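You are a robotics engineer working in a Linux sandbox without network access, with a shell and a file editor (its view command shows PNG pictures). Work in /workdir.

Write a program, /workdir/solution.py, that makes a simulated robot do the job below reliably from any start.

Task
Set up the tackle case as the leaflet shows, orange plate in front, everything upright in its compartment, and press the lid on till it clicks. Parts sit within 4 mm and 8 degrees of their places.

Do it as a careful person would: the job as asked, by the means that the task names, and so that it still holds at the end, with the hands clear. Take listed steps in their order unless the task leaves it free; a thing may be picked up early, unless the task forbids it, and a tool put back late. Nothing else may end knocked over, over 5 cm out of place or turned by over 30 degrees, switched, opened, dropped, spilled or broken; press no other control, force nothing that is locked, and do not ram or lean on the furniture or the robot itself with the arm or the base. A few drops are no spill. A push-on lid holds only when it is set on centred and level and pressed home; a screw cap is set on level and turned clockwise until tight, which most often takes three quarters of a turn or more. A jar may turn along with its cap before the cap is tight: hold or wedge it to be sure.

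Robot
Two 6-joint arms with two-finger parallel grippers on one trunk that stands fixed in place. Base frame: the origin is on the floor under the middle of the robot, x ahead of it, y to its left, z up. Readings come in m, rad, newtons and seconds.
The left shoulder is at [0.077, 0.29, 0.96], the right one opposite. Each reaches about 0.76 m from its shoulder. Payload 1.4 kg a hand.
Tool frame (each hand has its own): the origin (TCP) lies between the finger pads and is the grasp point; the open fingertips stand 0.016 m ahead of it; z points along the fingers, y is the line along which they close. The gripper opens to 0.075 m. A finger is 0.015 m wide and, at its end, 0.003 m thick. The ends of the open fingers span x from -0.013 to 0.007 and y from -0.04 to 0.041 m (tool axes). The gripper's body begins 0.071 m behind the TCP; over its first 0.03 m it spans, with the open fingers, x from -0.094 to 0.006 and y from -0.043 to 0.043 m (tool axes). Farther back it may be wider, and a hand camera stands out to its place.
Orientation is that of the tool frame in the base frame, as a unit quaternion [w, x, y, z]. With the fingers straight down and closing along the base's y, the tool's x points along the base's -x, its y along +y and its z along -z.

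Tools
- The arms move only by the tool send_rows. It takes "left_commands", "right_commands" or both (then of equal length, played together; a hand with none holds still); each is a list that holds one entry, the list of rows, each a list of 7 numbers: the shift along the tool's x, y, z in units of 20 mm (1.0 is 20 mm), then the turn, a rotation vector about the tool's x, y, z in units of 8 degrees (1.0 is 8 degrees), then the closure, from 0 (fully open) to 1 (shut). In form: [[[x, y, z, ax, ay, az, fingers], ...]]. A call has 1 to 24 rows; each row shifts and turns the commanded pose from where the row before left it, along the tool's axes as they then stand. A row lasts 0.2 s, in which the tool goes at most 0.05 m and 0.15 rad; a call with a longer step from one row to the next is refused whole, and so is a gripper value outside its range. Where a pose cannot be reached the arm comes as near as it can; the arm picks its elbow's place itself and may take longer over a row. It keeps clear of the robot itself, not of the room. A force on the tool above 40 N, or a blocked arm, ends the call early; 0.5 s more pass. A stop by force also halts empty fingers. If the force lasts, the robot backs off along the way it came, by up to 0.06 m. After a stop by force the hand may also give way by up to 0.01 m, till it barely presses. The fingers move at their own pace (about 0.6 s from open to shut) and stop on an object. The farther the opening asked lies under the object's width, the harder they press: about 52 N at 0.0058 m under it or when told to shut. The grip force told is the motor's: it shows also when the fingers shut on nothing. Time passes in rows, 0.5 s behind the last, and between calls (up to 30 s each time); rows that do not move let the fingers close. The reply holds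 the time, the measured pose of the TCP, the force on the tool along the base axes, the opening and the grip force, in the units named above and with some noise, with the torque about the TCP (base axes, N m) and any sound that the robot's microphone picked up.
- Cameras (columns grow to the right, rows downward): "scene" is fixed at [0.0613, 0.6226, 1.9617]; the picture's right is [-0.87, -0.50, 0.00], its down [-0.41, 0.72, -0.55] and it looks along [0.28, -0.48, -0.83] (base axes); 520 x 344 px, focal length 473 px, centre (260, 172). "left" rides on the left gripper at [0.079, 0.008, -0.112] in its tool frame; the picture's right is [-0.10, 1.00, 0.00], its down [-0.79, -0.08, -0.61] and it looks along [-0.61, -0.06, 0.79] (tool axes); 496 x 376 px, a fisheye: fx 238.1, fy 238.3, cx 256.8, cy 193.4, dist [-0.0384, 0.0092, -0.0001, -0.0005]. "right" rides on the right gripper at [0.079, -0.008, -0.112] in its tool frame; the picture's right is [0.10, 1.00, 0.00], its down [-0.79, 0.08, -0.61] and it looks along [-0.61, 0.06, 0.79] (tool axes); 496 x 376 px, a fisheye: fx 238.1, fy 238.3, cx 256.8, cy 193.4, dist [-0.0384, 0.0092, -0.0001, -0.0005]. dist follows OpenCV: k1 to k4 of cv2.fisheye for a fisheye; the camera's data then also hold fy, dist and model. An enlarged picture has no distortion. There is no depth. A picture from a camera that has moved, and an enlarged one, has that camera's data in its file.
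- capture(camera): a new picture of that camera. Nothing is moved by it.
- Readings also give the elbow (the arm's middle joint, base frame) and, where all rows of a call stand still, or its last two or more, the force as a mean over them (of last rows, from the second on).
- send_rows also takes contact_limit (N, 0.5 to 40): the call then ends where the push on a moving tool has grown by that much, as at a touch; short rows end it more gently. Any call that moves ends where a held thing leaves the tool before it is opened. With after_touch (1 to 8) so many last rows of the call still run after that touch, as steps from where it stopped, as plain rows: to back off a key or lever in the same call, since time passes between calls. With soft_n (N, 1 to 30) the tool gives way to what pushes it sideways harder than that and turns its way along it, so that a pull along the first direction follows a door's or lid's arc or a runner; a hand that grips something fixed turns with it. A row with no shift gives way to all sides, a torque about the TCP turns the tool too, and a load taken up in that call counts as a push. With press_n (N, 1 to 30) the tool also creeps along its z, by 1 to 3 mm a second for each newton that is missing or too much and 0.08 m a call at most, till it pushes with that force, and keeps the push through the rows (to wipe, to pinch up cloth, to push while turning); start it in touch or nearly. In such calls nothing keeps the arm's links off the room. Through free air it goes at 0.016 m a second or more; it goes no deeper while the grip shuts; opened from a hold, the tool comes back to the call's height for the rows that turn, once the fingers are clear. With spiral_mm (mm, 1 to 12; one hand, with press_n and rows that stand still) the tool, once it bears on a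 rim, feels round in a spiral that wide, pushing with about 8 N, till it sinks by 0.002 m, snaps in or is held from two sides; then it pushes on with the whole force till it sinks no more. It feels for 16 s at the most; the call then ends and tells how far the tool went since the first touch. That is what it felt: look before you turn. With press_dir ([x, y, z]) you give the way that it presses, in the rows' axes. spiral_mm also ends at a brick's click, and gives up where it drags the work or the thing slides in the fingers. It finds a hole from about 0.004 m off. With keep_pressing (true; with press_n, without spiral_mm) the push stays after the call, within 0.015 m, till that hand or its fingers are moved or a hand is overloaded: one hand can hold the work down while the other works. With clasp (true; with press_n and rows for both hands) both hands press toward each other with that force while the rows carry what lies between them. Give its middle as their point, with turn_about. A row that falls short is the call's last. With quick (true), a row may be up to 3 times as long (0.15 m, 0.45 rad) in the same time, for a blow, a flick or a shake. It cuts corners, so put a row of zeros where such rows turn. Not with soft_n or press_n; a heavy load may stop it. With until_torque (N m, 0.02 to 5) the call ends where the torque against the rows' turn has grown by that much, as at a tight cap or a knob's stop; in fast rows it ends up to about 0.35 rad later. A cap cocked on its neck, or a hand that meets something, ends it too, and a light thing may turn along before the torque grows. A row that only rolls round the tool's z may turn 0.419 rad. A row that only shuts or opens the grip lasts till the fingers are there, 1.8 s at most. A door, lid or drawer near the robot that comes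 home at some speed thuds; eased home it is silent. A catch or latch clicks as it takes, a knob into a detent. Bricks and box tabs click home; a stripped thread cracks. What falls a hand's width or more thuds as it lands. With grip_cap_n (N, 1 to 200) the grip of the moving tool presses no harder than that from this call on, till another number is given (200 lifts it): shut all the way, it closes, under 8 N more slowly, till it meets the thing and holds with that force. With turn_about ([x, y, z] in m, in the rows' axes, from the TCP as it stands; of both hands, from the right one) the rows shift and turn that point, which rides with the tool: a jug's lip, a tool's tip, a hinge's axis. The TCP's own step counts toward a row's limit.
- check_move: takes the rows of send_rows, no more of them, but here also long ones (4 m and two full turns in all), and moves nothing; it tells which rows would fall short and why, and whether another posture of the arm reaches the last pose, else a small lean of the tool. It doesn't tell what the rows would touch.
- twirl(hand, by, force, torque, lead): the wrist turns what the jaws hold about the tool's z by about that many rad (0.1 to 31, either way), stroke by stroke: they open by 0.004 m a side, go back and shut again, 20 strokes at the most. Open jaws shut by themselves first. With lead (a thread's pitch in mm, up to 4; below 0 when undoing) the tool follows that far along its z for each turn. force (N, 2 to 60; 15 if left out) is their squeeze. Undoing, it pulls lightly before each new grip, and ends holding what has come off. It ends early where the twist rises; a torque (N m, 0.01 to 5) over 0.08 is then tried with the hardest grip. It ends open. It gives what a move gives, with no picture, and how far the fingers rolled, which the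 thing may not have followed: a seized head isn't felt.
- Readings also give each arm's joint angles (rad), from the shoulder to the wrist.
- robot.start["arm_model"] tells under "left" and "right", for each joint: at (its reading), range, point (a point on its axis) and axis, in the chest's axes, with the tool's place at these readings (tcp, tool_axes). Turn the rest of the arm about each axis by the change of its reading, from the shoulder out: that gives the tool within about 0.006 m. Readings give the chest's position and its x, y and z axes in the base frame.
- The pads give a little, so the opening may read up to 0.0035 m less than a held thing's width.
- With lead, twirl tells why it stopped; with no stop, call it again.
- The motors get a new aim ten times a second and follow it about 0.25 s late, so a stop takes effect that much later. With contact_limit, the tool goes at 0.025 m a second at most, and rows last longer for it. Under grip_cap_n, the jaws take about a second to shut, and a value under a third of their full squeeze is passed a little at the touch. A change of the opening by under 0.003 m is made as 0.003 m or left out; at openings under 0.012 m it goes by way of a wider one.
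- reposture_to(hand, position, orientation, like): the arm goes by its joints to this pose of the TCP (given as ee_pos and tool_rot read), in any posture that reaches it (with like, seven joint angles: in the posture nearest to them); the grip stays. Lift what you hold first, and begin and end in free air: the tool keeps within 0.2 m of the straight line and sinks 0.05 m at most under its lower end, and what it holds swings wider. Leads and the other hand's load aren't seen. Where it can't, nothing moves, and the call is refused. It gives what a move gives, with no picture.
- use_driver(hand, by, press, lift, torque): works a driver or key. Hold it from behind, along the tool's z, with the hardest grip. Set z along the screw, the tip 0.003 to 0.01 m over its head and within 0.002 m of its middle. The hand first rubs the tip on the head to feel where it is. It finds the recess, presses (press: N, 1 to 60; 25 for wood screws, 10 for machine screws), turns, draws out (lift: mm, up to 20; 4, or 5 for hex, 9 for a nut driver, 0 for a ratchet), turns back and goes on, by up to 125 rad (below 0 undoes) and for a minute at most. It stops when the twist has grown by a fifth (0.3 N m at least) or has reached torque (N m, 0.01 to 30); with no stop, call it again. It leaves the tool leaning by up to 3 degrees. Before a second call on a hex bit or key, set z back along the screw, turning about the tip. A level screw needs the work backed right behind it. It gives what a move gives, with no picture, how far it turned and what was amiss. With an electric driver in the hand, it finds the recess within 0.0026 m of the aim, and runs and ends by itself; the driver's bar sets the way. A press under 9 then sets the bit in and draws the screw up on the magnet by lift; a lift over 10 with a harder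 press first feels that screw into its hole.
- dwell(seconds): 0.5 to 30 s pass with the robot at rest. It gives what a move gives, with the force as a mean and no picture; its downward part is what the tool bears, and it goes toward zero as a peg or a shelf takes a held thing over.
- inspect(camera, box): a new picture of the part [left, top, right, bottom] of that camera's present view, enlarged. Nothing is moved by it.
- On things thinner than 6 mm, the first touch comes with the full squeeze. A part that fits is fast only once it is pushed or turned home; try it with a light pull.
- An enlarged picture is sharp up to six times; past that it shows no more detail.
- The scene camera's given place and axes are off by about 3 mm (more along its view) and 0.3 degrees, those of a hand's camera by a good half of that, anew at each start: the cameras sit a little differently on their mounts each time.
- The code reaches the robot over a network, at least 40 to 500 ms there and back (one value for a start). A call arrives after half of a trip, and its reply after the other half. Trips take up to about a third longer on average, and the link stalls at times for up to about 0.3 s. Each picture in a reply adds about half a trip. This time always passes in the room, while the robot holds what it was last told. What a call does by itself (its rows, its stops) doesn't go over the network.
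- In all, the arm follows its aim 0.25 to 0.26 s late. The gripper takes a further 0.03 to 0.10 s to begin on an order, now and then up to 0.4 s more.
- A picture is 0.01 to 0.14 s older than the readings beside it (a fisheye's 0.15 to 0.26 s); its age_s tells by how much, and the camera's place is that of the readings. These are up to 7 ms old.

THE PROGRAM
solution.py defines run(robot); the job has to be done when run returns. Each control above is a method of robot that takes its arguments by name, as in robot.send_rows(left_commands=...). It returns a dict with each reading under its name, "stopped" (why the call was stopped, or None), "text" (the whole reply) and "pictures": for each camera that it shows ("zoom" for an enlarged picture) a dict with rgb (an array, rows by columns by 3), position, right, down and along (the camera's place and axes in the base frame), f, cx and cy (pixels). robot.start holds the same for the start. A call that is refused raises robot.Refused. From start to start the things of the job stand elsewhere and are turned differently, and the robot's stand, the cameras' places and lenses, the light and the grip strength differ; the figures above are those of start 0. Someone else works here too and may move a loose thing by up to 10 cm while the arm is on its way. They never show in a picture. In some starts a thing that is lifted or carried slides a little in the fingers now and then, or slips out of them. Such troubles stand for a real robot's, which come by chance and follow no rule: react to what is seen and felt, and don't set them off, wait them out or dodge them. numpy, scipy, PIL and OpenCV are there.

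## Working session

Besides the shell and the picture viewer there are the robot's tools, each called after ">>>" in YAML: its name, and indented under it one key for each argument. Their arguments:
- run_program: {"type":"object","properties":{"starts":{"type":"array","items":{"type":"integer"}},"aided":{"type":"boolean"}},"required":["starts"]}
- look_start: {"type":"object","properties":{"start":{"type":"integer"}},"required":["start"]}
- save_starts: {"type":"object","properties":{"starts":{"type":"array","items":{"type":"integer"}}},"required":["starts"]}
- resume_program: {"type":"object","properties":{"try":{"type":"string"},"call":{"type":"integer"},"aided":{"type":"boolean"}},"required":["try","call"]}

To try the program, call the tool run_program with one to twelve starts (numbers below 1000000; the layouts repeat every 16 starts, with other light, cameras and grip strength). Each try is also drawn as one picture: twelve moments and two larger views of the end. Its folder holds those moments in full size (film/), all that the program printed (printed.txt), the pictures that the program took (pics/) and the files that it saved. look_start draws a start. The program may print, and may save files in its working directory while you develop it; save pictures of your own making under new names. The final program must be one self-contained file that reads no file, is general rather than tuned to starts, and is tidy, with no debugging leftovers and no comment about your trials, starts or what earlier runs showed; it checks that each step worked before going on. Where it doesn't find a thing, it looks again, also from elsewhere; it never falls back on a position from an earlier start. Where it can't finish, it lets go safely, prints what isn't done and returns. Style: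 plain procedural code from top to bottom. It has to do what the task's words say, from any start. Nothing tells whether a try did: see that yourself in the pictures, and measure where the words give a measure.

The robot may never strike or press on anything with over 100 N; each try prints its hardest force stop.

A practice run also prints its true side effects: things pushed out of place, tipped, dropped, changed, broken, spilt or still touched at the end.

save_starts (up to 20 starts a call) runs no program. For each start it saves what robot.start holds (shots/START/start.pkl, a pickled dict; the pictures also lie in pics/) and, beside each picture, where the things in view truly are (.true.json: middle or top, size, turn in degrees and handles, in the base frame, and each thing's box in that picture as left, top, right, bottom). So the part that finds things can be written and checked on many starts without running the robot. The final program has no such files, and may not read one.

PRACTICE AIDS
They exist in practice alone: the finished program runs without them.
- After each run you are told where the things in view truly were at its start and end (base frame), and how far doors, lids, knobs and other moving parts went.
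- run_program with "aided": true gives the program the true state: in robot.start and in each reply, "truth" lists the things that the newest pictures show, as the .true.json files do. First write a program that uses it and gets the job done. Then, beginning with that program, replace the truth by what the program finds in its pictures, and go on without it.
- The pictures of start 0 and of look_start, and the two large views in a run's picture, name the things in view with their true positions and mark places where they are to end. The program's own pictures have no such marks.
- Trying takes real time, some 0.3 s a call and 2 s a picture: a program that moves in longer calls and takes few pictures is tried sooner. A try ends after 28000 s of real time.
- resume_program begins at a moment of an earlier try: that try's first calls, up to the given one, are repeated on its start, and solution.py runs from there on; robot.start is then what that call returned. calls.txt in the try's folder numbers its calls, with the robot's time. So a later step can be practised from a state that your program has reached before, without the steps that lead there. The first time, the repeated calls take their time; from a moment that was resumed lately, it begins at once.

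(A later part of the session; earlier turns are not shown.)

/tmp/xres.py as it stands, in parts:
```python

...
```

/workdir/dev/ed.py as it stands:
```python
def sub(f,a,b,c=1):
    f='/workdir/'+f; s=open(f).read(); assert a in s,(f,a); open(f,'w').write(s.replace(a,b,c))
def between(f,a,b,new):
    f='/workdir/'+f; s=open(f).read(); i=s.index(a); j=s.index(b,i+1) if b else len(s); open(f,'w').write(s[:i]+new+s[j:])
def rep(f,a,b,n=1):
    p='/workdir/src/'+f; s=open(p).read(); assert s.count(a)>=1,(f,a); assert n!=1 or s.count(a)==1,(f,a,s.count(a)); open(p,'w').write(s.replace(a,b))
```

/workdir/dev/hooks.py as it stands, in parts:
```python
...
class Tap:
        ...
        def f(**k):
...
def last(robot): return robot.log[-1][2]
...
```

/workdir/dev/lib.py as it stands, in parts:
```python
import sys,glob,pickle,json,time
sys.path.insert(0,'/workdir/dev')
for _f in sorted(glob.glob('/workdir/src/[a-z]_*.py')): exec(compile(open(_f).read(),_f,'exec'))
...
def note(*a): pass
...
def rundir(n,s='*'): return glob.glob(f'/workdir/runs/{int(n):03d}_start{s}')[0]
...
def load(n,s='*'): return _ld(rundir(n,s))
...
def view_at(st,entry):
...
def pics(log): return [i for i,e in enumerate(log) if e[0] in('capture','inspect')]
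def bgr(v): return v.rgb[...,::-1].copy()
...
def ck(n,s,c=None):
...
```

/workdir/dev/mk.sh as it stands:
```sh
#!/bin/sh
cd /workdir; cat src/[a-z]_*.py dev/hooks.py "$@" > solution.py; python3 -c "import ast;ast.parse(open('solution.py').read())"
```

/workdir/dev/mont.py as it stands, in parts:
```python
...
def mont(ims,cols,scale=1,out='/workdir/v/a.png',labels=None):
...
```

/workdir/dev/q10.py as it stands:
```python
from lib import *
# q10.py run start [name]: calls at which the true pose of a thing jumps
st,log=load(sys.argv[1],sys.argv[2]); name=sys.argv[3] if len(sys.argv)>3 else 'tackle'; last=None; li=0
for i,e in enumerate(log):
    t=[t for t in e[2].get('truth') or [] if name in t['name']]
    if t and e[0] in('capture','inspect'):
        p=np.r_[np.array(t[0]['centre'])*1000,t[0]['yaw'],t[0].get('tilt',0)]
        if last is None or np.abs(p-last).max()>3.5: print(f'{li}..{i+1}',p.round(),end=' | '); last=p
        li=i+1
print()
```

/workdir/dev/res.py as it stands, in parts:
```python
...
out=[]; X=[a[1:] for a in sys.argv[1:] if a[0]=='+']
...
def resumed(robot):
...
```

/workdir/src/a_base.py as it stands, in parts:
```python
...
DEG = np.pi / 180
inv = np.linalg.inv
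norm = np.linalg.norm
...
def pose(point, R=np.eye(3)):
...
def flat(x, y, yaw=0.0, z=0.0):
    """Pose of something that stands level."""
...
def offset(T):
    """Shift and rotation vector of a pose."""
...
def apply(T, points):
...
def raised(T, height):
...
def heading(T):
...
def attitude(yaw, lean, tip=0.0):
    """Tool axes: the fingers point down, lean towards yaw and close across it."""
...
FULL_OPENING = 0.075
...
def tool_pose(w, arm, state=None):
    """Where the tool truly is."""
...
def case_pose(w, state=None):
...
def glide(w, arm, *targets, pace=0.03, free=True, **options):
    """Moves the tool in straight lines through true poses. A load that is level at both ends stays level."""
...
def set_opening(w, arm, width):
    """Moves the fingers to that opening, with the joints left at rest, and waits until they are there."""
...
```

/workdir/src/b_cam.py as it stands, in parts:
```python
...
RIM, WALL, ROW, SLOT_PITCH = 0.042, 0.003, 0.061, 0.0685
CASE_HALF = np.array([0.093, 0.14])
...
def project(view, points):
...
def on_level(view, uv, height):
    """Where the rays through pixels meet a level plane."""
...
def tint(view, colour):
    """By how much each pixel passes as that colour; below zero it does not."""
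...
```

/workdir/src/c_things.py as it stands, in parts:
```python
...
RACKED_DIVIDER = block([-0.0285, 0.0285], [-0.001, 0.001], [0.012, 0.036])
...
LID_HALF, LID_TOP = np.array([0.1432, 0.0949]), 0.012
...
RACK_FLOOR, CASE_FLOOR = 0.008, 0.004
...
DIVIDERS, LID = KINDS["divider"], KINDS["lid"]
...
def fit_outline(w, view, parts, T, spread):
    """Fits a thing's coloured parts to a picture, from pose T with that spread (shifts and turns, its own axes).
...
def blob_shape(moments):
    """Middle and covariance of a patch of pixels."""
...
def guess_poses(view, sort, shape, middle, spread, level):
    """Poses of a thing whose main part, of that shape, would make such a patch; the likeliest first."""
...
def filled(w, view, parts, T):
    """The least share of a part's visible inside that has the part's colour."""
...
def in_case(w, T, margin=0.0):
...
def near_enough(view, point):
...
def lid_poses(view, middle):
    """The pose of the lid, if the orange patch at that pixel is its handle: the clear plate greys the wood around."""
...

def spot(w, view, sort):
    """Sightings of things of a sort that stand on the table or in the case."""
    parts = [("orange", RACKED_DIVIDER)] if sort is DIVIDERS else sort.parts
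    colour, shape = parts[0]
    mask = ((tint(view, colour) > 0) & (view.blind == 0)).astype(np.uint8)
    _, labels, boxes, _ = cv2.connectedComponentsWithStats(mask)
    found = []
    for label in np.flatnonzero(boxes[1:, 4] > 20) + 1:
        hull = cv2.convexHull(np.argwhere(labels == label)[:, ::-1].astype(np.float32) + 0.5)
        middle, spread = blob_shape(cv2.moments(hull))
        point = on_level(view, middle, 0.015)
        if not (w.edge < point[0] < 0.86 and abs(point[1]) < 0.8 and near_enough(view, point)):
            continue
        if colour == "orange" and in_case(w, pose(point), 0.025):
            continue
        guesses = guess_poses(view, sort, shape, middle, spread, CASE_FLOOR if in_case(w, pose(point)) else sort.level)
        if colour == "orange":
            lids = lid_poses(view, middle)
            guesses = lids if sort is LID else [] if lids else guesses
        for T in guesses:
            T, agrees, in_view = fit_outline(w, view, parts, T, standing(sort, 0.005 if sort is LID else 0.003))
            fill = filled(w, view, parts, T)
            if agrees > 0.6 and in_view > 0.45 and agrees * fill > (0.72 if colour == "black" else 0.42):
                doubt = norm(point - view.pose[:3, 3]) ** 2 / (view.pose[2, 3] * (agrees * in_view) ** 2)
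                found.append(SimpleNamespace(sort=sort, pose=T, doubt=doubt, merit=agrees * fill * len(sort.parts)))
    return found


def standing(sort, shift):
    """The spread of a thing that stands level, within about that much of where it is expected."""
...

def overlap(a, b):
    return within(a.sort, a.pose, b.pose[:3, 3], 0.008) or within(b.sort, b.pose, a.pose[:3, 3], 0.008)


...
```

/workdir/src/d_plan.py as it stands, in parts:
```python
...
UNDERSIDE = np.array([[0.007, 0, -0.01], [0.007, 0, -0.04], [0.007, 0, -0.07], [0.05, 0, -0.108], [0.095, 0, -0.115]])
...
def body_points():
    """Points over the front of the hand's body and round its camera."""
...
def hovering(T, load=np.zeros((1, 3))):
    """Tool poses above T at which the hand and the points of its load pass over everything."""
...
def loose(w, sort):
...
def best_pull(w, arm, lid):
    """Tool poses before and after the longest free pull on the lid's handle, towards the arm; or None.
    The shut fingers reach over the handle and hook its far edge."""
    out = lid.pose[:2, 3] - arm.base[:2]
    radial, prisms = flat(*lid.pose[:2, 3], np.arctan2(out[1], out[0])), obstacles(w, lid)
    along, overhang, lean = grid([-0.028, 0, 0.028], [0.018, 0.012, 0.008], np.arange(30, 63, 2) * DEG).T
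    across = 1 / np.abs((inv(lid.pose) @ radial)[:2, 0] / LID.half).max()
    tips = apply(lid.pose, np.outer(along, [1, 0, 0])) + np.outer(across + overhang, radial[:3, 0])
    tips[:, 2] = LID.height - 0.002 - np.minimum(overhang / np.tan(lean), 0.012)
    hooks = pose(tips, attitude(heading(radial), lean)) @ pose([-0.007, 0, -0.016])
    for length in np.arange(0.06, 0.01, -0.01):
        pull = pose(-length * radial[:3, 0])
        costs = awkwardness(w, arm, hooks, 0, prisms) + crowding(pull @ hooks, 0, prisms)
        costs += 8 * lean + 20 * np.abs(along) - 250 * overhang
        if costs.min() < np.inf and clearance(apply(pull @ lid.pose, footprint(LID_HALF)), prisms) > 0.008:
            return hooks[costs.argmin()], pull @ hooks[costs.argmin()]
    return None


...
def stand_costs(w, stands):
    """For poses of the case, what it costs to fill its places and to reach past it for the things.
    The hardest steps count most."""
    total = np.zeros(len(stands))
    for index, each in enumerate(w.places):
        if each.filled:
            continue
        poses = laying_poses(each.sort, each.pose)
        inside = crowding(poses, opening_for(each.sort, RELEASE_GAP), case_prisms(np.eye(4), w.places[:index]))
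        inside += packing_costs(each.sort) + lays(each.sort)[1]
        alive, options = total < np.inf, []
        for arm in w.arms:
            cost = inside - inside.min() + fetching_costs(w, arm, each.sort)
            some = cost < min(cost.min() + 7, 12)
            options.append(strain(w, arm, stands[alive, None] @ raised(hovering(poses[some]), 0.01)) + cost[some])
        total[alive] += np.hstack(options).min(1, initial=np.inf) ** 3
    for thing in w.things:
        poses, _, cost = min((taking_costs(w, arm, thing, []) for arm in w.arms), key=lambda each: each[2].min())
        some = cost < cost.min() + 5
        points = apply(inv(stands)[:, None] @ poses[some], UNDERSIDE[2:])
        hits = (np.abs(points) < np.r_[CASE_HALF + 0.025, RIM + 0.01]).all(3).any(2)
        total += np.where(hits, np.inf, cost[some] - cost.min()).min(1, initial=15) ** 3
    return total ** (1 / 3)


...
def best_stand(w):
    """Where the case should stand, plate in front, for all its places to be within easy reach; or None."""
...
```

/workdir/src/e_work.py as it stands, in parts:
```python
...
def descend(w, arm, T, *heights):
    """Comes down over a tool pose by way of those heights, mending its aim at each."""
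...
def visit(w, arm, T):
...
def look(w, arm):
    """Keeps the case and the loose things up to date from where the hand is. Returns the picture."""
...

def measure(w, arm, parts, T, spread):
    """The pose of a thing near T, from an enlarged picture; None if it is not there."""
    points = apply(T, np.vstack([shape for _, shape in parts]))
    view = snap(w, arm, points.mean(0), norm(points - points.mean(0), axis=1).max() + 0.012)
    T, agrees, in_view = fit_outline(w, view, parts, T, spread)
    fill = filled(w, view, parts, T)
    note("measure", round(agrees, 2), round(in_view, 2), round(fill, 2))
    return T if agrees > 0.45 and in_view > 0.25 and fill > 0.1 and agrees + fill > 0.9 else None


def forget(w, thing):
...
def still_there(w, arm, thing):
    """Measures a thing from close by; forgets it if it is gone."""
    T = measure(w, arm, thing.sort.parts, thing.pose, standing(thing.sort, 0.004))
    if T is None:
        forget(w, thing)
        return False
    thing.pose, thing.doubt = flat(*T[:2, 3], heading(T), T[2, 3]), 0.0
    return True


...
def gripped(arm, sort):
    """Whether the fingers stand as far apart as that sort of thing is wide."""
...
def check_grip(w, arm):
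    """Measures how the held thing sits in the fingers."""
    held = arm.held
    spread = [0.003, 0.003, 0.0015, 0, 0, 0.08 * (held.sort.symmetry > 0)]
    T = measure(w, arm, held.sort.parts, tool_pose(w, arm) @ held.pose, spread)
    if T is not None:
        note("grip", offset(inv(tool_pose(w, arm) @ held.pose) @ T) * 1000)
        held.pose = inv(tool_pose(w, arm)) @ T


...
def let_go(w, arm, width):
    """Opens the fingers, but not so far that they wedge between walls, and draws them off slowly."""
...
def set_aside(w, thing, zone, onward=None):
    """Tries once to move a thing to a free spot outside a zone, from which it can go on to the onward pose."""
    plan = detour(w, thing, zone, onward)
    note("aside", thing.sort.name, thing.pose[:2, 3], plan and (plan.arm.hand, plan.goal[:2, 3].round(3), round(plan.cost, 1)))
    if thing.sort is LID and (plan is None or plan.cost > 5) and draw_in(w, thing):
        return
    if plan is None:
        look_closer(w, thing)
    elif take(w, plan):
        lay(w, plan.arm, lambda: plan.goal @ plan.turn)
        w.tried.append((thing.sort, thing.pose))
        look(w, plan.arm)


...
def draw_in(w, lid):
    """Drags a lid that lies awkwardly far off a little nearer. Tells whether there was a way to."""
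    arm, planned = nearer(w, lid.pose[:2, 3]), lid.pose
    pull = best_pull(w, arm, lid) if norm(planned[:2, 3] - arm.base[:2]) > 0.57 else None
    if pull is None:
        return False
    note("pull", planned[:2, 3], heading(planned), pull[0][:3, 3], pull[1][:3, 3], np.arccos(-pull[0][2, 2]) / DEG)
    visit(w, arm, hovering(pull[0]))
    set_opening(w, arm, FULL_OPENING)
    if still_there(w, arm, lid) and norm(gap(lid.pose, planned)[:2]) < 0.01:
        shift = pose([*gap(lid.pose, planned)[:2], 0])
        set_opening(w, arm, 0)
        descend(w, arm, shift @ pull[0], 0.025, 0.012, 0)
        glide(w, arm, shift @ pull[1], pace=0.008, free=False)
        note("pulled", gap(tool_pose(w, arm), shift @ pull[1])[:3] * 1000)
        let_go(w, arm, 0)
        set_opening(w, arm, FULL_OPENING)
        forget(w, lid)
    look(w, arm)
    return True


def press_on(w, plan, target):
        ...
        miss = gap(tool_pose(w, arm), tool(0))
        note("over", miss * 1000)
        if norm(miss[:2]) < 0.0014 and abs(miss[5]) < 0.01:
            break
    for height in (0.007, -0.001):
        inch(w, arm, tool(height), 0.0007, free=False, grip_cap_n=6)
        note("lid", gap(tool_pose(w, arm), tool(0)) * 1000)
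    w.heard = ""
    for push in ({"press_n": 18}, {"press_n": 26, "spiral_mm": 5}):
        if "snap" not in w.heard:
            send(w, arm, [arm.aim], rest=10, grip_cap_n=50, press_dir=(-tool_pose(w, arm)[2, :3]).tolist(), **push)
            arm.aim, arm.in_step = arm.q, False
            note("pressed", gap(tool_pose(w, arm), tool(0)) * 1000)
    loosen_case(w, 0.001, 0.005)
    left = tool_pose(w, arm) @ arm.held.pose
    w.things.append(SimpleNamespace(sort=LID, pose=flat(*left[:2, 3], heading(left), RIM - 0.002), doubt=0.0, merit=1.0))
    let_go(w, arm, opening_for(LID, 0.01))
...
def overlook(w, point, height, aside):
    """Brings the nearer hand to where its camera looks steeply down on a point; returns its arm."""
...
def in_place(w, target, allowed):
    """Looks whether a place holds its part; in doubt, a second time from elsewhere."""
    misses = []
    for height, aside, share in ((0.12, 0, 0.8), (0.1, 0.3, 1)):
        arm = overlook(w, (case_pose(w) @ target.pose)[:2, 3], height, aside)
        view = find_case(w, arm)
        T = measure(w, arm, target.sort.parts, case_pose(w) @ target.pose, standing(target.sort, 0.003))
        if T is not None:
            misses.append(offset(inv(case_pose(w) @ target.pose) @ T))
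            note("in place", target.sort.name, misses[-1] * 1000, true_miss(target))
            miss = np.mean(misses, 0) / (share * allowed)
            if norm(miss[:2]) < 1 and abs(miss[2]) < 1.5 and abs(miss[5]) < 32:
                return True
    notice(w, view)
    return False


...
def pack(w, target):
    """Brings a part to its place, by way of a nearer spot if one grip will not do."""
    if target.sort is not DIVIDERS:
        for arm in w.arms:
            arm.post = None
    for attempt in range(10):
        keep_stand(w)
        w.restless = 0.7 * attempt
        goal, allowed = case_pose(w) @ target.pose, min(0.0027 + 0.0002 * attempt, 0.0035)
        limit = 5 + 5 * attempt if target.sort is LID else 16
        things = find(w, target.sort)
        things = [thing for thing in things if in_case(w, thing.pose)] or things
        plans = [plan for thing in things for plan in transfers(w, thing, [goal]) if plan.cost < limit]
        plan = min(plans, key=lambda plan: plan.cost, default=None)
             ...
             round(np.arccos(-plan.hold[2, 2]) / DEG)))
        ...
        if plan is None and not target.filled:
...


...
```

```bash
cd /workdir; grep -E "^[0-9]+ (stand|case|aside)" runs/042_start100/notes.txt | head -8 | cut -c1-120; cat > /tmp/e3.py <<'EOF'
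import sys; sys.path.insert(0,'/workdir/dev')
from ed import *
rep('d_plan.py','''        some = cost < cost.min() + 5
        points = apply(inv(stands)[:, None] @ poses[some], UNDERSIDE[2:])
        hits = (np.abs(points) < np.r_[CASE_HALF + 0.025, RIM + 0.01]).all(3).any(2)
        total += np.where(hits, np.inf, cost[some] - cost.min()).min(1, initial=15) ** 3
''','''        extra = np.full(len(stands), 25.0)
        for k in np.argsort(cost, None)[:12 * (cost.min() < np.inf)]:
            points = apply(poses.reshape(-1, 4, 4)[k], body_points())
            hits = (np.abs(apply(inv(stands), points[points[:, 2] < RIM + 0.008]))[..., :2] < CASE_HALF + 0.02).all(2)
            extra = np.minimum(extra, np.where(hits.any(1), np.inf, cost.flat[k] - cost.min()))
        total += extra ** 3
''')
EOF
python3 /tmp/e3.py; python3 - <<'EOF'
import sys; sys.path.insert(0,'dev')
from lib import *
w=ck(42,100,min(int(f.split('ck')[-1][:-4]) for f in glob.glob(rundir(42,100)+'/ck*.pkl')))
t0=time.time(); S=best_stand(w); print(S[:2,3],heading(S),time.time()-t0, stand_costs(w,np.array([S,case_pose(w)])))
EOF
sed -n 30,50p dev/dry.py
```

```text
46 stand [0.599 0.045 0.023] [0.466 0.05  0.14 ]
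46 aside green pot [0.427 0.208] ('left', array([0.42 , 0.255]), np.float64(0.0))
71 aside spool [ 0.425 -0.098] ('right', array([ 0.42 , -0.525]), np.float64(0.0))
97 aside purple weight [0.452 0.126] ('left', array([0.42 , 0.465]), np.float64(0.0))
140 case [0.474 0.052 0.143]
153 case [0.473 0.051 0.134]
376 aside gold lure [0.683 0.255] None
379 aside gold lure [0.684 0.256] None
[0.451 0.05 ] 0.13962634015954636 11.097338199615479 [ 4.686 25.094]
    return f'{s} {time.time()-t0:.0f}s '+' '.join(OUT)
if __name__=='__main__':
    from multiprocessing import Pool
    for r in Pool(2).imap(dry,list(map(int,sys.argv[1:])) or range(16)): print(r,flush=True)
```

```bash
cd /workdir; cat > dev/x_drag.py <<'EOF'
def exp(robot):
    w=resumed(robot); arm=w.arms[1]
    for a in w.arms: a.post=None
    for depth,lean in((0.008,45),(0.02,40)):
        lid=loose(w,LID)[0]; out=lid.pose[:2,3]-arm.base[:2]; radial=flat(*lid.pose[:2,3],np.arctan2(out[1],out[0]))
        T=pose(apply(radial,np.array([[-0.07,0,LID_TOP]]))[0],attitude(heading(radial),lean*DEG))@pose([-0.007,0,-0.016])
        visit(w,arm,hovering(T)); set_opening(w,arm,0); descend(w,arm,T,0.02,0.008); glide(w,arm,raised(T,-depth),pace=0.006,free=False)
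        f=last(robot)['right_ft_force']
        glide(w,arm,pose(-0.05*radial[:3,0])@raised(T,-depth),pace=0.008,free=False)
        f2=last(robot)['right_ft_force']
        let_go(w,arm,0); set_opening(w,arm,FULL_OPENING); p=lid.pose[:2,3].copy(); forget(w,lid); look(w,overlook(w,p,0.2,0))
        print(depth,f,f2,p,[(t.pose[:2,3],heading(t.pose)) for t in loose(w,LID)])
EOF
python3 dev/res.py 42:103:942 +dev/x_drag.py
```

```text
(no output)
```

>>> resume_program:
  try: "042_start103"
  call: 942
  aided: true

```text
start 103: the program ran to its end; ended at 1412 s after 31 calls; force stops 0; side effects: none; picture: runs/043_start103/film.png
truly, at the start (base frame, m): tackle case middle [0.662, 0.055, 0.761], turned -91.0 degrees; divider middle [0.492, -0.081, 0.766], turned -93.0 degrees; divider middle [0.49, -0.117, 0.766], turned -93.0 degrees; divider middle [0.488, -0.153, 0.766], turned -93.0 degrees; divider middle [0.486, -0.189, 0.766], turned -93.0 degrees; divider middle [0.484, -0.225, 0.766], turned -93.0 degrees; divider middle [0.482, -0.26, 0.766], turned -93.0 degrees; gold jigging lure middle [0.649, 0.415, 0.748], turned -112.0 degrees; teal jigging lure middle [0.491, 0.403, 0.748], turned -75.0 degrees; green bait pot middle [0.468, 0.246, 0.752], turned -30.0 degrees; blue line spool middle [0.644, 0.301, 0.749], turned -180.0 degrees; blue line spool middle [0.474, 0.18, 0.749], turned 92.0 degrees; black bait pot middle [0.426, 0.101, 0.752], turned -119.0 degrees; red bobber middle [0.531, 0.048, 0.757], turned -87.0 degrees; yellow bobber middle [0.473, 0.021, 0.757], turned 137.0 degrees; pink depth weight middle [0.757, 0.36, 0.755], turned -11.0 degrees
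truly, at the end (base frame, m): tackle case middle [0.48, 0.1, 0.761], turned -89.0 degrees; divider middle [0.543, 0.101, 0.762], turned -89.0 degrees; divider middle [0.481, 0.168, 0.762], turned -89.0 degrees; divider middle [0.422, 0.031, 0.762], turned -89.0 degrees; divider middle [0.483, 0.032, 0.762], turned -89.0 degrees; divider middle [0.42, 0.168, 0.762], turned -89.0 degrees; divider middle [0.421, 0.1, 0.762], turned -89.0 degrees; gold jigging lure middle [0.542, 0.17, 0.752], turned -89.0 degrees; teal jigging lure middle [0.545, 0.032, 0.752], turned -89.0 degrees; green bait pot middle [0.48, 0.203, 0.756], turned -30.0 degrees; blue line spool middle [0.483, 0.068, 0.753], turned -178.0 degrees; blue line spool middle [0.48, 0.132, 0.753], turned 107.0 degrees; black bait pot middle [0.483, -0.004, 0.756], turned -89.0 degrees; red bobber middle [0.421, 0.202, 0.761], turned -86.0 degrees; yellow bobber middle [0.42, 0.135, 0.761], turned 123.0 degrees; pink depth weight middle [0.423, 0.064, 0.759], turned 5.0 degrees
0.008 [-3.6, -0.5, 3.5] [4.5, 0.2, -1.1] [ 0.759 -0.272] [(array([ 0.762, -0.272]), np.float64(1.4308754205952838))]
0.02 [-2.6, -0.1, 5.4] [5.2, -0.8, 0.5] [ 0.762 -0.272] [(array([ 0.758, -0.272]), np.float64(1.4317462741417673))]
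```

```bash
cd /workdir
grep -h DROP runs/040_*/notes.txt runs/041_*/notes.txt | cut -c1-150; cat dev/x_drop.py; cat dev/sh2.py
```

```text
483 DROP teal lure from [0.464 0.096 0.058] to [ 0.511 -0.018  0.012] yaw -87 tilt 0 case [ 0.073 -0.044]
511 DROP green pot from [ 0.419 -0.051  0.063] to [0.447 0.007 0.016] yaw 22 tilt 180 case [ 0.009 -0.019]
534 DROP spool from [0.561 0.428 0.055] to [0.58  0.428 0.009] yaw -119 tilt 0 case [0.146 0.401]
557 DROP spool from [0.559 0.427 0.056] to [0.407 0.378 0.009] yaw -110 tilt 0 case [-0.028  0.353]
380 DROP gold lure from [ 0.499 -0.005  0.06 ] to [ 0.506 -0.006  0.012] yaw -94 tilt 0 case [0.068 0.07 ]
406 DROP gold lure from [ 0.5   -0.007  0.055] to [ 0.498 -0.011  0.012] yaw -90 tilt 0 case [0.06  0.065]
465 DROP teal lure from [ 0.455 -0.074  0.06 ] to [ 0.449 -0.057  0.015] yaw -95 tilt 90 case [0.012 0.018]
490 DROP green pot from [0.418 0.327 0.061] to [0.44  0.033 0.016] yaw -73 tilt 0 case [0.002 0.108]
560 DROP black pot from [ 0.432 -0.178  0.059] to [ 0.436 -0.178  0.016] yaw -150 tilt 0 case [ 0.001 -0.103]
585 DROP red bobber from [ 0.614  0.092 -0.   ] to [0.579 0.106 0.013] yaw -83 tilt 135 case [0.14  0.183]
619 DROP yellow bobber from [ 0.375 -0.04   0.045] to [ 0.38  -0.039  0.021] yaw -84 tilt 0 case [-0.057  0.035]
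677 DROP purple weight no truth
485 DROP gold lure from [0.391 0.448 0.06 ] to [0.389 0.44  0.008] yaw 41 tilt 0 case [0.015 0.435]
510 DROP gold lure from [0.395 0.44  0.062] to [0.39  0.44  0.008] yaw 41 tilt 0 case [0.016 0.435]
537 DROP gold lure from [0.487 0.087 0.06 ] to [0.481 0.086 0.012] yaw -81 tilt 0 case [0.054 0.071]
562 DROP teal lure from [0.392 0.297 0.061] to [0.409 0.3   0.008] yaw -37 tilt 0 case [0.014 0.293]
596 DROP teal lure from [ 0.505 -0.05   0.043] to [ 0.502 -0.053  0.012] yaw -84 tilt 0 case [ 0.055 -0.07 ]
651 DROP green pot from [ 0.492 -0.274  0.06 ] to [0.43  0.025 0.016] yaw 11 tilt 180 case [-0.005  0.018]
675 DROP black pot from [0.572 0.237 0.063] to [0.547 0.191 0.012] yaw 101 tilt 0 case [0.135 0.165]
706 DROP black pot from [ 0.454 -0.095  0.061] to [ 0.453 -0.103  0.016] yaw 125 tilt 0 case [-0.001 -0.112]
738 DROP red bobber from [0.362 0.102 0.062] to [0.357 0.101 0.021] yaw -12 tilt 0 case [-0.066  0.104]
802 DROP yellow bobber from [0.372 0.034 0.061] to [0.367 0.034 0.021] yaw -127 tilt 0 case [-0.066  0.036]
831 DROP yellow bobber from [0.372 0.035 0.061] to [0.367 0.034 0.021] yaw -134 tilt 0 case [-0.066  0.036]
943 DROP purple weight no truth
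175 DROP divider from [ 0.374 -0.48   0.061] to [ 0.372 -0.444  0.026] yaw -76 tilt 0 case [-0.06  -0.373]
199 DROP divider from [ 0.364 -0.445  0.062] to [ 0.455 -0.247  0.001] yaw 25 tilt 90 case [ 0.021 -0.174]
223 DROP divider from [ 0.356 -0.408  0.062] to [ 0.354 -0.372  0.026] yaw -76 tilt 0 case [-0.079 -0.3  ]
263 DROP divider from [ 0.437 -0.004  0.047] to [ 0.443 -0.058  0.007] yaw -98 tilt 90 case [0.007 0.015]
302 DROP divider from [ 0.434 -0.142  0.046] to [ 0.433 -0.102  0.005] yaw -85 tilt 90 case [-0.002 -0.029]
326 DROP divider from [ 0.332 -0.3    0.062] to [ 0.379 -0.057  0.005] yaw 90 tilt 90 case [-0.057  0.015]

def exp(robot):
    w=begin(robot); set_up_case(w); checkpoint(w); rng=np.random.default_rng(int(w.state[54]*1e6)); mode=MODE
    for target in w.places[:-1]:
        if target.sort is DIVIDERS and not mode: FAKE['when']=lambda w,p:None; pack(w,target); continue
        if target.sort is not DIVIDERS and mode: break
        for n in range(3):
            FAKE['when']=lambda w,p:int(rng.integers(3,42)); FAKE.pop('last',None)
            goal=case_pose(w)@target.pose; things=loose(w,target.sort)
            plans=[p for t in things for p in transfers(w,t,[goal])]
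            if not plans: break
            careful(put_in,w,min(plans,key=lambda p:p.cost),target,.0035)
            if target.filled: break
            if 'last' not in FAKE: continue
            t=fallen_truth(w)
            if t is None: note('DROP',target.sort.name,'no truth'); break
            c=np.array(t['centre'])-[0,0,.74]; arm=overlook(w,c[:2],.11,0); snap(w,arm); snap(w,arm,c,.045); FAKE['old'].append(t['centre'])
            note('DROP',target.sort.name,'from',FAKE['last'][1][:3,3],'to',c,'yaw',t['yaw'],'tilt',t['tilt'],'case',(inv(case_pose(w))@pose(c))[:2,3])
            if t['tilt']>8: break

MODE=1
from lib import *
# sh2.py run scale cols start:idx[r] ...
n,scale,cols=sys.argv[1],float(sys.argv[2]),int(sys.argv[3]); ims=[]; L=[]; C={}
for arg in sys.argv[4:]:
    s,a=arg.split(':')
    if s not in C: C[s]=load(n,s)
    st,log=C[s]; P=pics(log)
    i=max(p for p in P if p<int(a.rstrip('r'))); w,v=view_at(st,log[i]); im=bgr(v)
    if not a.endswith('r'):
        items=[(t.sort,t.pose) for t in w.things]+[(x.held.sort,tool_pose(w,x)@x.held.pose) for x in w.arms if x.held]
        for sort,T in items:
            for _,shape in sort.parts:
                if apply(inv(v.pose),apply(T,shape))[:,2].min()>.02: dots(im,outline(v,apply(T,shape))[1],(0,255,0))
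        dots(im,project(v,apply(case_pose(w),rim_points()[0])),(0,0,255))
    ims.append(im); L.append(f'{s}:{i+1}')
mont(ims,cols,scale,labels=L)
```

```bash
cd /workdir; grep -l "511 DROP\|465 DROP\|651 DROP" runs/040_*/notes.txt; python3 dev/sh2.py 40 0.55 5 81:511r 83:490r 81:534r 81:557r 83:465r 83:585r 83:677r 91:943r 91:675r 91:738r
```

```text
runs/040_start81/notes.txt
runs/040_start83/notes.txt
runs/040_start91/notes.txt
```

View /workdir/v/a.png

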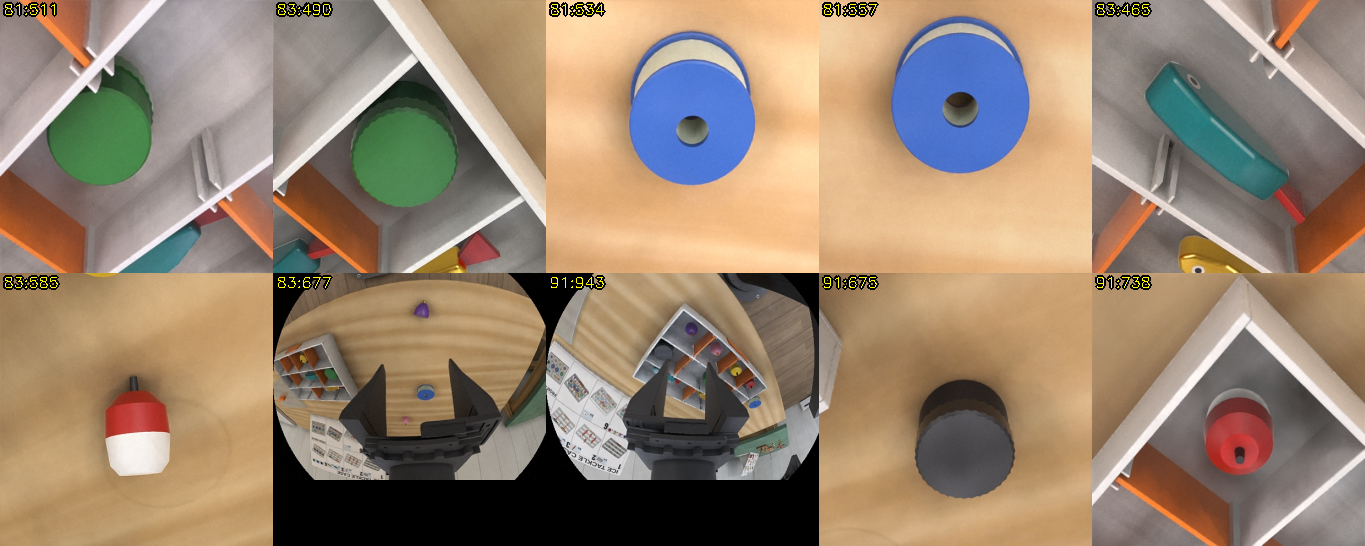

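```bash
cd /workdir; cat > /tmp/e4.py <<'EOF'
import sys; sys.path.insert(0,'/workdir/dev')
from ed import *
rep('e_work.py','glide(w, arm, shift @ pull[1], pace=0.008, free=False)','glide(w, arm, *raised(shift @ pull, -0.008), pace=0.008, free=False)')
rep('d_plan.py','return hooks[costs.argmin()], pull @ hooks[costs.argmin()]','return np.array([hooks[costs.argmin()], pull @ hooks[costs.argmin()]])')
rep('e_work.py','(plan is None or plan.cost > 5) and draw_in','(plan is None or plan.cost > 9) and draw_in')
rep('e_work.py','limit = 5 + 5 * attempt if target.sort is LID else 16','limit = 5 + attempt if target.sort is LID else 16')
rep('e_work.py','for attempt in range(10):','for attempt in range(14):')
rep('e_work.py','w.restless = 0.7 * attempt','w.restless = 0.5 * attempt')
rep('e_work.py','({"press_n": 18}, {"press_n": 26, "spiral_mm": 5})','({"press_n": 18}, {"press_n": 30}, {"press_n": 30, "spiral_mm": 5})')
# grip check
rep('e_work.py','''    """Measures how the held thing sits in the fingers."""
    held = arm.held
    spread = [0.003, 0.003, 0.0015, 0, 0, 0.08 * (held.sort.symmetry > 0)]
    T = measure(w, arm, held.sort.parts, tool_pose(w, arm) @ held.pose, spread)
    if T is not None:
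        note("grip", offset(inv(tool_pose(w, arm) @ held.pose) @ T) * 1000)
        held.pose = inv(tool_pose(w, arm)) @ T
''','''    """Measures how the held thing sits in the fingers. Tells whether it is about where it was gripped."""
    held = arm.held
    spread = [0.003, 0.003, 0.0015, 0, 0, 0.08 * (held.sort.symmetry > 0)]
    T = measure(w, arm, held.sort.parts, tool_pose(w, arm) @ held.pose, spread, 0.65 if held.sort is LID else 0.45)
    if T is not None:
        note("grip", offset(inv(tool_pose(w, arm) @ held.pose) @ T) * 1000)
        held.pose = inv(tool_pose(w, arm)) @ T
    return T is not None
''')
rep('e_work.py','def measure(w, arm, parts, T, spread):','def measure(w, arm, parts, T, spread, least=0.45):')
rep('e_work.py','return T if agrees > 0.45 and','return T if agrees > least and')
EOF
python3 /tmp/e4.py; for f in runs/03[4-9]_*/notes.txt runs/042*/notes.txt; do awk '/pack lid/{l=1} l&&/measure/{m=$3" "$4" "$5} l&&/ grip /{printf "%s | ", m}' $f; done; echo; for k in "green pot" "black pot"; do cat runs/03[4-9]_*/notes.txt runs/042*/notes.txt | awk -v k="$k" '/ (pack|aside) /{l=index($0,k)} l&&/ width /{printf "%.1f ", $3*1000}'; echo; done
```

```text
0.97 0.47 0.85 | 0.97 0.45 0.79 | 0.93 0.48 0.85 | 0.99 0.48 0.75 | 0.67 0.34 1 | 0.97 0.47 0.85 | 0.99 0.47 0.8 | 0.88 0.51 0.85 | 0.99 0.47 0.79 | 0.86 0.48 0.77 | 0.89 0.57 0.83 | 0.99 0.48 0.78 | 0.85 0.47 0.83 | 0.98 0.43 0.82 | 0.9 0.47 0.78 | 0.63 0.46 0.9 | 0.63 0.46 0.89 | 0.72 0.52 0.84 | 0.74 0.47 0.88 | 0.7 0.57 0.87 | 0.75 0.59 0.86 | 0.63 0.46 0.87 | 0.68 0.47 0.85 | 0.74 0.5 0.82 | 0.65 0.45 0.85 | 0.87 0.58 0.65 | 0.86 0.61 0.73 | 0.79 0.56 0.94 | 0.99 0.48 0.85 | 0.84 0.56 0.85 | 0.94 0.47 0.82 | 0.92 0.44 0.82 | 0.94 0.48 0.87 | 0.91 0.55 0.87 | 0.88 0.49 0.83 | 0.99 0.47 0.81 | 0.61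 0.46 0.86 | 0.99 0.5 0.69 | 0.84 0.52 0.82 | 0.71 0.55 0.8 | 0.62 0.49 0.69 | 0.48 0.48 0.75 | 0.56 0.48 0.7 | 0.52 0.47 0.76 | 0.99 0.47 0.95 | 0.96 0.49 0.87 | 0.82 0.52 0.84 | 0.45 0.56 0.63 | 0.95 0.46 0.89 | 0.98 0.45 0.86 | 0.96 0.47 0.87 | 
37.8 37.8 37.8 37.8 38.0 37.8 37.8 37.8 37.4 37.7 37.7 38.0 37.9 37.9 37.7 38.0 37.8 37.7 37.7 38.0 38.0 38.0 37.8 37.6 37.8 37.6 37.7 37.7 37.8 37.8 37.8 37.8 38.0 37.6 37.6 38.0 37.6 37.4 37.8 37.5 37.5 37.9 37.7 37.8 37.8 37.9 37.7 
37.8 37.9 37.8 37.8 37.7 37.7 38.0 37.9 37.7 37.8 37.7 37.7 38.0 38.0 38.0 37.8 37.8 38.0 37.6 37.7 38.1 37.8 37.8 38.0 38.0 37.6 38.0 37.8 37.7 37.5 37.7 37.8 37.8 37.7 
```

```bash
cd /workdir; cat > /tmp/e5.py <<'EOF'
import sys; sys.path.insert(0,'/workdir/dev')
from ed import *
rep('e_work.py',' Tells whether it is about where it was gripped.','')
rep('e_work.py','''        held.pose = inv(tool_pose(w, arm)) @ T
    return T is not None


def after''','''        held.pose = inv(tool_pose(w, arm)) @ T


def after''')
rep('e_work.py','0.65 if held.sort is LID','0.6 if held.sort is LID')
between('src/c_things.py','def spot(w, view, sort):','def overlap(','''def patches(w, view, colour):
    """The middle and the spread of each patch of a colour that lies over the table, near enough to make out."""
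    mask = ((tint(view, colour) > 0) & (view.blind == 0)).astype(np.uint8)
    _, labels, boxes, _ = cv2.connectedComponentsWithStats(mask)
    for label in np.flatnonzero(boxes[1:, 4] > 20) + 1:
        hull = cv2.convexHull(np.argwhere(labels == label)[:, ::-1].astype(np.float32) + 0.5)
        middle, spread = blob_shape(cv2.moments(hull))
        point = on_level(view, middle, 0.015)
        if w.edge < point[0] < 0.86 and abs(point[1]) < 0.8 and near_enough(view, point):
            yield middle, spread


def sightings(w, view, sort, parts, guesses, least):
    """Those guesses of a thing's pose that the picture bears out, refined."""
    found = []
    for T in guesses:
        T, agrees, in_view = fit_outline(w, view, parts, T, leeway(sort, T, 0.005 if sort is LID else 0.003))
        fill = filled(w, view, parts, T)
        if agrees > 0.6 and in_view > 0.45 and agrees * fill > least:
            doubt = norm(T[:3, 3] - view.pose[:3, 3]) ** 2 / (view.pose[2, 3] * (agrees * in_view) ** 2)
            found.append(SimpleNamespace(sort=sort, pose=T, doubt=doubt, merit=agrees * fill * len(sort.parts)))
    return found


def spot(w, view, sort):
    """Sightings of things of a sort that stand on the table or in the case, or of the lid on the packed case."""
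    parts = [("orange", RACKED_DIVIDER)] if sort is DIVIDERS else sort.parts
    colour, shape = parts[0]
    found = []
    for middle, spread in patches(w, view, colour):
        point = pose(on_level(view, middle, 0.015))
        guesses = guess_poses(view, sort, shape, middle, spread, CASE_FLOOR if in_case(w, point) else sort.level)
        if colour == "orange":
            lids = lid_poses(view, middle)
            guesses = [] if in_case(w, point, 0.025) else lids if sort is LID else [] if lids else guesses
        here = sightings(w, view, sort, parts, guesses, 0.72 if colour == "black" else 0.42)
        if sort is LID and not here and in_case(w, point, 0.15) and all(each.filled for each in w.places[:-1]):
            guesses = [T for level in (RIM / 2, RIM) for T in guess_poses(view, sort, shape, middle, spread, level)]
            here = sightings(w, view, sort, parts[:1], guesses, 0.7)
        found += here
    return found


def leeway(sort, T, shift):
    """The spread of a thing that rests within about that much of T: level, unless it is the lid and lies on something."""
    if sort is LID and T[2, 3] > 0.006:
        return [shift, shift, 0.008, 0.1, 0.1, 30 * shift]
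    return [shift, shift, 0.001, 0, 0, 30 * shift * (sort.symmetry > 0)]


''')
rep('e_work.py','''    T = measure(w, arm, thing.sort.parts, thing.pose, standing(thing.sort, 0.004))''','''    T = measure(w, arm, thing.sort.parts, thing.pose, leeway(thing.sort, thing.pose, 0.004))''')
rep('e_work.py','thing.pose, thing.doubt = flat(*T[:2, 3], heading(T), T[2, 3]), 0.0','thing.pose, thing.doubt = T, 0.0')
rep('e_work.py','standing(target.sort, 0.003))','leeway(target.sort, target.pose, 0.003))')
EOF
python3 /tmp/e5.py; python3 - <<'EOF'
import sys; sys.path.insert(0,'dev')
from lib import *
for s,a,b in((119,858,911),(103,1012,1180),(97,700,811),(108,780,863)):
    st,log=load(42,s); out=[]
    for i in pics(log):
        if a<=i<b and log[i][0]=='capture':
            w,v=view_at(st,log[i]); w.edge=.27
            if w.arms[0].held or w.arms[1].held:
                if any(x.held and x.held.sort is LID for x in w.arms): continue
            for p in w.places[:-1]: p.filled=True
            f=sorted(spot(w,v,LID),key=lambda t:-t.merit)
            if f: o=offset(inv(case_pose(w))@f[0].pose); out.append(f"{i}:{np.round(o[:3]*1000).astype(int)}{np.round(f[0].pose[2,:2]/DEG).astype(int)}{round(heading(f[0].pose)/DEG)} m{f[0].merit:.2f}")
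            else: out.append(f'{i}:-')
    print(s,' '.join(out))
EOF
```

```text
119 861:- 867:- 870:[ 5 -1 26][-1 -3]91 m2.00 872:[13 -2 21][ 0 -3]92 m2.00 874:[  7 -10  23][ 0 -3]92 m2.00 876:[ 14 -14  22][ 2 -3]93 m2.00 878:[ 7  9 22][-1 -4]92 m2.00 880:- 882:- 884:[14 20 22][-2 -2]89 m1.98 886:- 888:- 890:- 892:[10 -8 24][-1 -2]92 m2.00 894:[ 6  2 28][ 1 -4]93 m2.00 896:- 899:- 901:- 903:- 905:- 907:[10  4 24][-4 -3]89 m2.00 909:[16 20 21][-2 -1]90 m2.00
103 1017:- 1024:- 1031:- 1061:- 1064:[  0 -30  30][-1  0]91 m1.78 1093:[  1 -19  36][4 1]91 m1.46 1096:[  2 -29  32][-3  3]92 m1.94 1123:- 1126:[  1 -26  30][-1  0]91 m1.94 1155:- 1158:[ -3 -18  34][-4  7]95 m1.52 1162:[ 1 -9 41][4 1]94 m1.97
97 707:- 711:- 722:- 742:- 748:- 759:[ 121 -322   -1][0 0]86 m1.81 775:[ 119 -323   -1][0 0]85 m1.94 780:[ 124 -323    0][0 0]85 m1.93
108 783:- 788:- 799:- 815:- 820:[ 159 -397   -1][0 0]76 m1.93 833:[ 157 -396    0][0 0]76 m1.91
```

```bash
cd /workdir; cat > /tmp/e6.py <<'EOF'
import sys; sys.path.insert(0,'/workdir/dev')
from ed import *
rep('c_things.py','''            guesses = [T for level in (RIM / 2, RIM) for T in guess_poses(view, sort, shape, middle, spread, level)]
            here = sightings(w, view, sort, parts[:1], guesses, 0.7)
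''','''            level = RIM - 0.002 if in_case(w, pose(on_level(view, middle, 0.06))) else 0.025
            here = sightings(w, view, sort, parts[:1], guess_poses(view, sort, shape, middle, spread, level), 0.7)
''')
EOF
python3 /tmp/e6.py; for f in runs/03[5-9]_*/notes.txt; do awk -v f=$f '/ (pack|aside) /{l=$3" "$4} / SLIP/{print f, l, $0}' $f; done | cut -c1-120; ls runs | grep -E "start(52|63|2)$"; python3 dev/q10.py 35 52 teal | cut -c1-150
```

```text
runs/036_start66/notes.txt purple weight 770 SLIP [0.475 0.282 0.077]
runs/036_start66/notes.txt lid ('right', 838 SLIP [ 0.508 -0.348  0.116]
runs/036_start66/notes.txt lid ('right', 1042 SLIP [ 0.514 -0.354  0.085]
runs/036_start66/notes.txt lid ('right', 1061 SLIP [ 0.508 -0.352  0.113]
runs/037_start66/notes.txt lid ('right', 14 SLIP [ 0.507 -0.348  0.117]
018_start2
019_start2
025_start2
026_start2
027_start2
029_start2
030_start2
034_start52
034_start63
035_start52
035_start63
0..4 [ 471.  366.  748. -129.    0.] | 489..498 [525. 284. 748. -50. 180.] | 
```

```bash
cd /workdir; python3 - <<'EOF'
import sys; sys.path.insert(0,'dev')
from lib import *
for n,s,i,h in((36,66,770,'left'),(36,66,838,'right'),(36,66,1042,'right'),(36,66,1061,'right')):
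    st,log=load(n,s)
    print(s,[(round(e[2]['time'],1),round(e[2][h+'_gripper_width']*1000,1),e[2][h+'_finger_force'],round(e[2][h+'_ee_pos'][2]-.74,3),e[1].get('grip_cap_n')) for e in log[i-4:i] if 'time' in e[2] and h+'_gripper_width' in e[2]],(log[i-1][2]['stopped'] or '')[:90])
# largest in-hand slides seen by check_grip
import re
for d in sorted(glob.glob('runs/03[4-6]_*')+glob.glob('runs/042*')):
    big=[]; cur=''
    for l in open(d+'/notes.txt'):
        if re.match(r'\d+ (pack|aside) ',l): cur=l.split()[2][:5]
        m=re.match(r'(\d+) (grip|watched) \[(.*)\]',l)
        if m:
            v=np.array(m[3].split(),float)
            if norm(v[:3])>4.0: big.append(f'{cur}@{m[1]}:{v[:3].round().astype(int)}')
    if big: print(d[5:],' '.join(big)[:200])
EOF
```

```text
66 [(1283.1, 41.3, 0.1, 0.029, None), (1284.4, 41.3, 0.1, 0.021, None), (1287.1, 24.4, 15.5, 0.021, 20), (1289.2, 5.3, 0.1, 0.078, None)] stopped in row 6 (left hand): the held thing left the tool; the commanded pose is now the 
66 [(1391.4, 29.4, 0.1, 0.038, None), (1393.1, 13.5, 53.2, 0.037, 50), (1395.6, 13.5, 53.4, 0.096, None), (1398.9, 0.0, 37.1, 0.117, None)] stopped in row 11 (right hand): the held thing left the tool; the commanded pose is now th
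66 [(1685.5, 31.7, 0.1, 0.047, None), (1686.8, 31.7, 0.1, 0.04, None), (1688.5, 13.5, 53.0, 0.039, 50), (1690.1, 0.0, 41.1, 0.087, None)] stopped in row 5 (right hand): the held thing left the tool; the commanded pose is now the
66 [(1710.2, 30.4, 0.1, 0.04, None), (1711.9, 13.5, 52.5, 0.04, 50), (1714.2, 13.5, 53.0, 0.091, None), (1715.9, 0.0, 37.6, 0.115, None)] stopped in row 4 (right hand): the held thing left the tool; the commanded pose is now the
034_start51 divid@217:[ 4  0 -2] divid@283:[ 4  0 -1]
034_start52 divid@216:[ 6  0 -3] divid@255:[12  0 -3] divid@288:[ 5  0 -2] divid@325:[ 4  0 -2]
034_start53 divid@182:[ 6  0 -1] divid@216:[-4  0 -1] divid@319:[ 8  0 -1]
034_start56 divid@182:[ 6  0 -2] divid@253:[ 5  0 -3] divid@287:[-4  0 -1] divid@321:[ 6  0 -1] divid@354:[10  0 -1]
034_start58 divid@203:[ 6  0 -2] divid@275:[ 4  0 -2] divid@310:[ 4  0 -2] divid@346:[ 4  0 -2]
034_start59 divid@262:[ 4  0 -2]
035_start48 divid@249:[6 0 1] teal@434:[-3  0 -4] lid@752:[ 2  0 -7]
035_start50 divid@238:[12  0 -1] divid@275:[12  0 -1] divid@315:[ 4  0 -2] divid@359:[ 4  0 -2] divid@413:[ 5  0 -2] divid@446:[ 4  0 -1]
035_start52 divid@202:[ 4  0 -2] divid@218:[8 0 0] divid@256:[ 4  0 -2] divid@289:[ 5  0 -2] divid@322:[ 5  0 -1]
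035_start55 divid@238:[-5  0 -1]
035_start57 divid@231:[-4  0  0] divid@265:[ 5  0 -1] divid@394:[ 4  0 -1]
035_start63 divid@167:[-6  0  0] gold@385:[4 0 2] lid@820:[0 0 4]
036_start66 divid@276:[ 4  0 -2] divid@316:[ 4  0 -2] divid@384:[ 5  0 -1] divid@421:[ 5  0 -1]
036_start68 divid@168:[ 6  0 -2] divid@203:[10  0 -2] divid@236:[ 5  0 -2] divid@288:[11  0  0] divid@321:[ 4  0 -2] gold@401:[ 3  0 -3] lid@902:[-2  0 -5]
036_start70 spool@543:[-5  0  2]
036_start77 divid@353:[-5  0 -2] divid@387:[-4  0 -2] gold@490:[5 0 0] teal@554:[4 0 2] yello@777:[ 4 -1 -2] lid@1044:[ 2  0 -6]
036_start78 divid@238:[-5  0 -2] divid@272:[-4  0 -2] divid@312:[-4  0 -2]
036_start79 divid@224:[-5  0 -1] divid@294:[-4  0  0]
042_start100 divid@218:[10  0 -3] divid@254:[ 4  0 -2] divid@295:[ 4  0 -2] divid@330:[-4  0 -1]
042_start103 divid@226:[-5  0  0] divid@352:[5 0 0] divid@413:[-6  0 -2] divid@450:[ 4  0 -1] lid@995:[-2  1 -4]
042_start108 divid@387:[-8  0  0]
042_start109 divid@375:[-10   0   0] divid@416:[ 4  0 -3] divid@450:[4 0 0]
042_start119 divid@212:[5 0 0] divid@292:[ 8  0 -1]
042_start81 divid@262:[ 4  0 -1] divid@404:[ 4  0 -1]
042_start97 divid@264:[ 6  0 -2]
```

```bash
cd /workdir; python3 - <<'EOF'
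import sys; sys.path.insert(0,'dev')
from lib import *
ims=[]
st,log=load(42,108)
notes=[l.split() for l in open(rundir(42,108)+'/notes.txt')]
ks=[int(l[0]) for l in notes if l[1]=='sunk'][8:9]
dv=[int(l[0]) for l in notes if l[1:3]==['pack','divider']]
for k in dv[-2:]:
    i=[p for p in pics(log) if p>k and log[p][0]=='inspect'][0]; ims.append(bgr(view_at(st,log[i])[1]))
k=[int(l[0]) for l in notes if l[1:3]==['pack','teal']][-1]
i=[p for p in pics(log) if p>k and log[p][0]=='inspect'][0]; ims.append(bgr(view_at(st,log[i])[1]))
st,log=load(35,52); best=[]
for i in pics(log):
    if i>498 and log[i][0]=='capture':
        w,v=view_at(st,log[i]); uv=project(v,np.array([[.516,.281,.008]]))[0].astype(int)
        if 40<uv[0]<450 and 40<uv[1]<330 and not v.blind[uv[1],uv[0]]: best.append((norm(v.pose[:3,3]-[.516,.281,0]),i,cv2.resize(bgr(v)[uv[1]-40:uv[1]+40,uv[0]-40:uv[0]+40],(496,496),interpolation=cv2.INTER_CUBIC)))
ims.append(min(best,key=lambda b:b[0])[2])
mont(ims,4,0.6)
EOF
```

```text
(no output)
```

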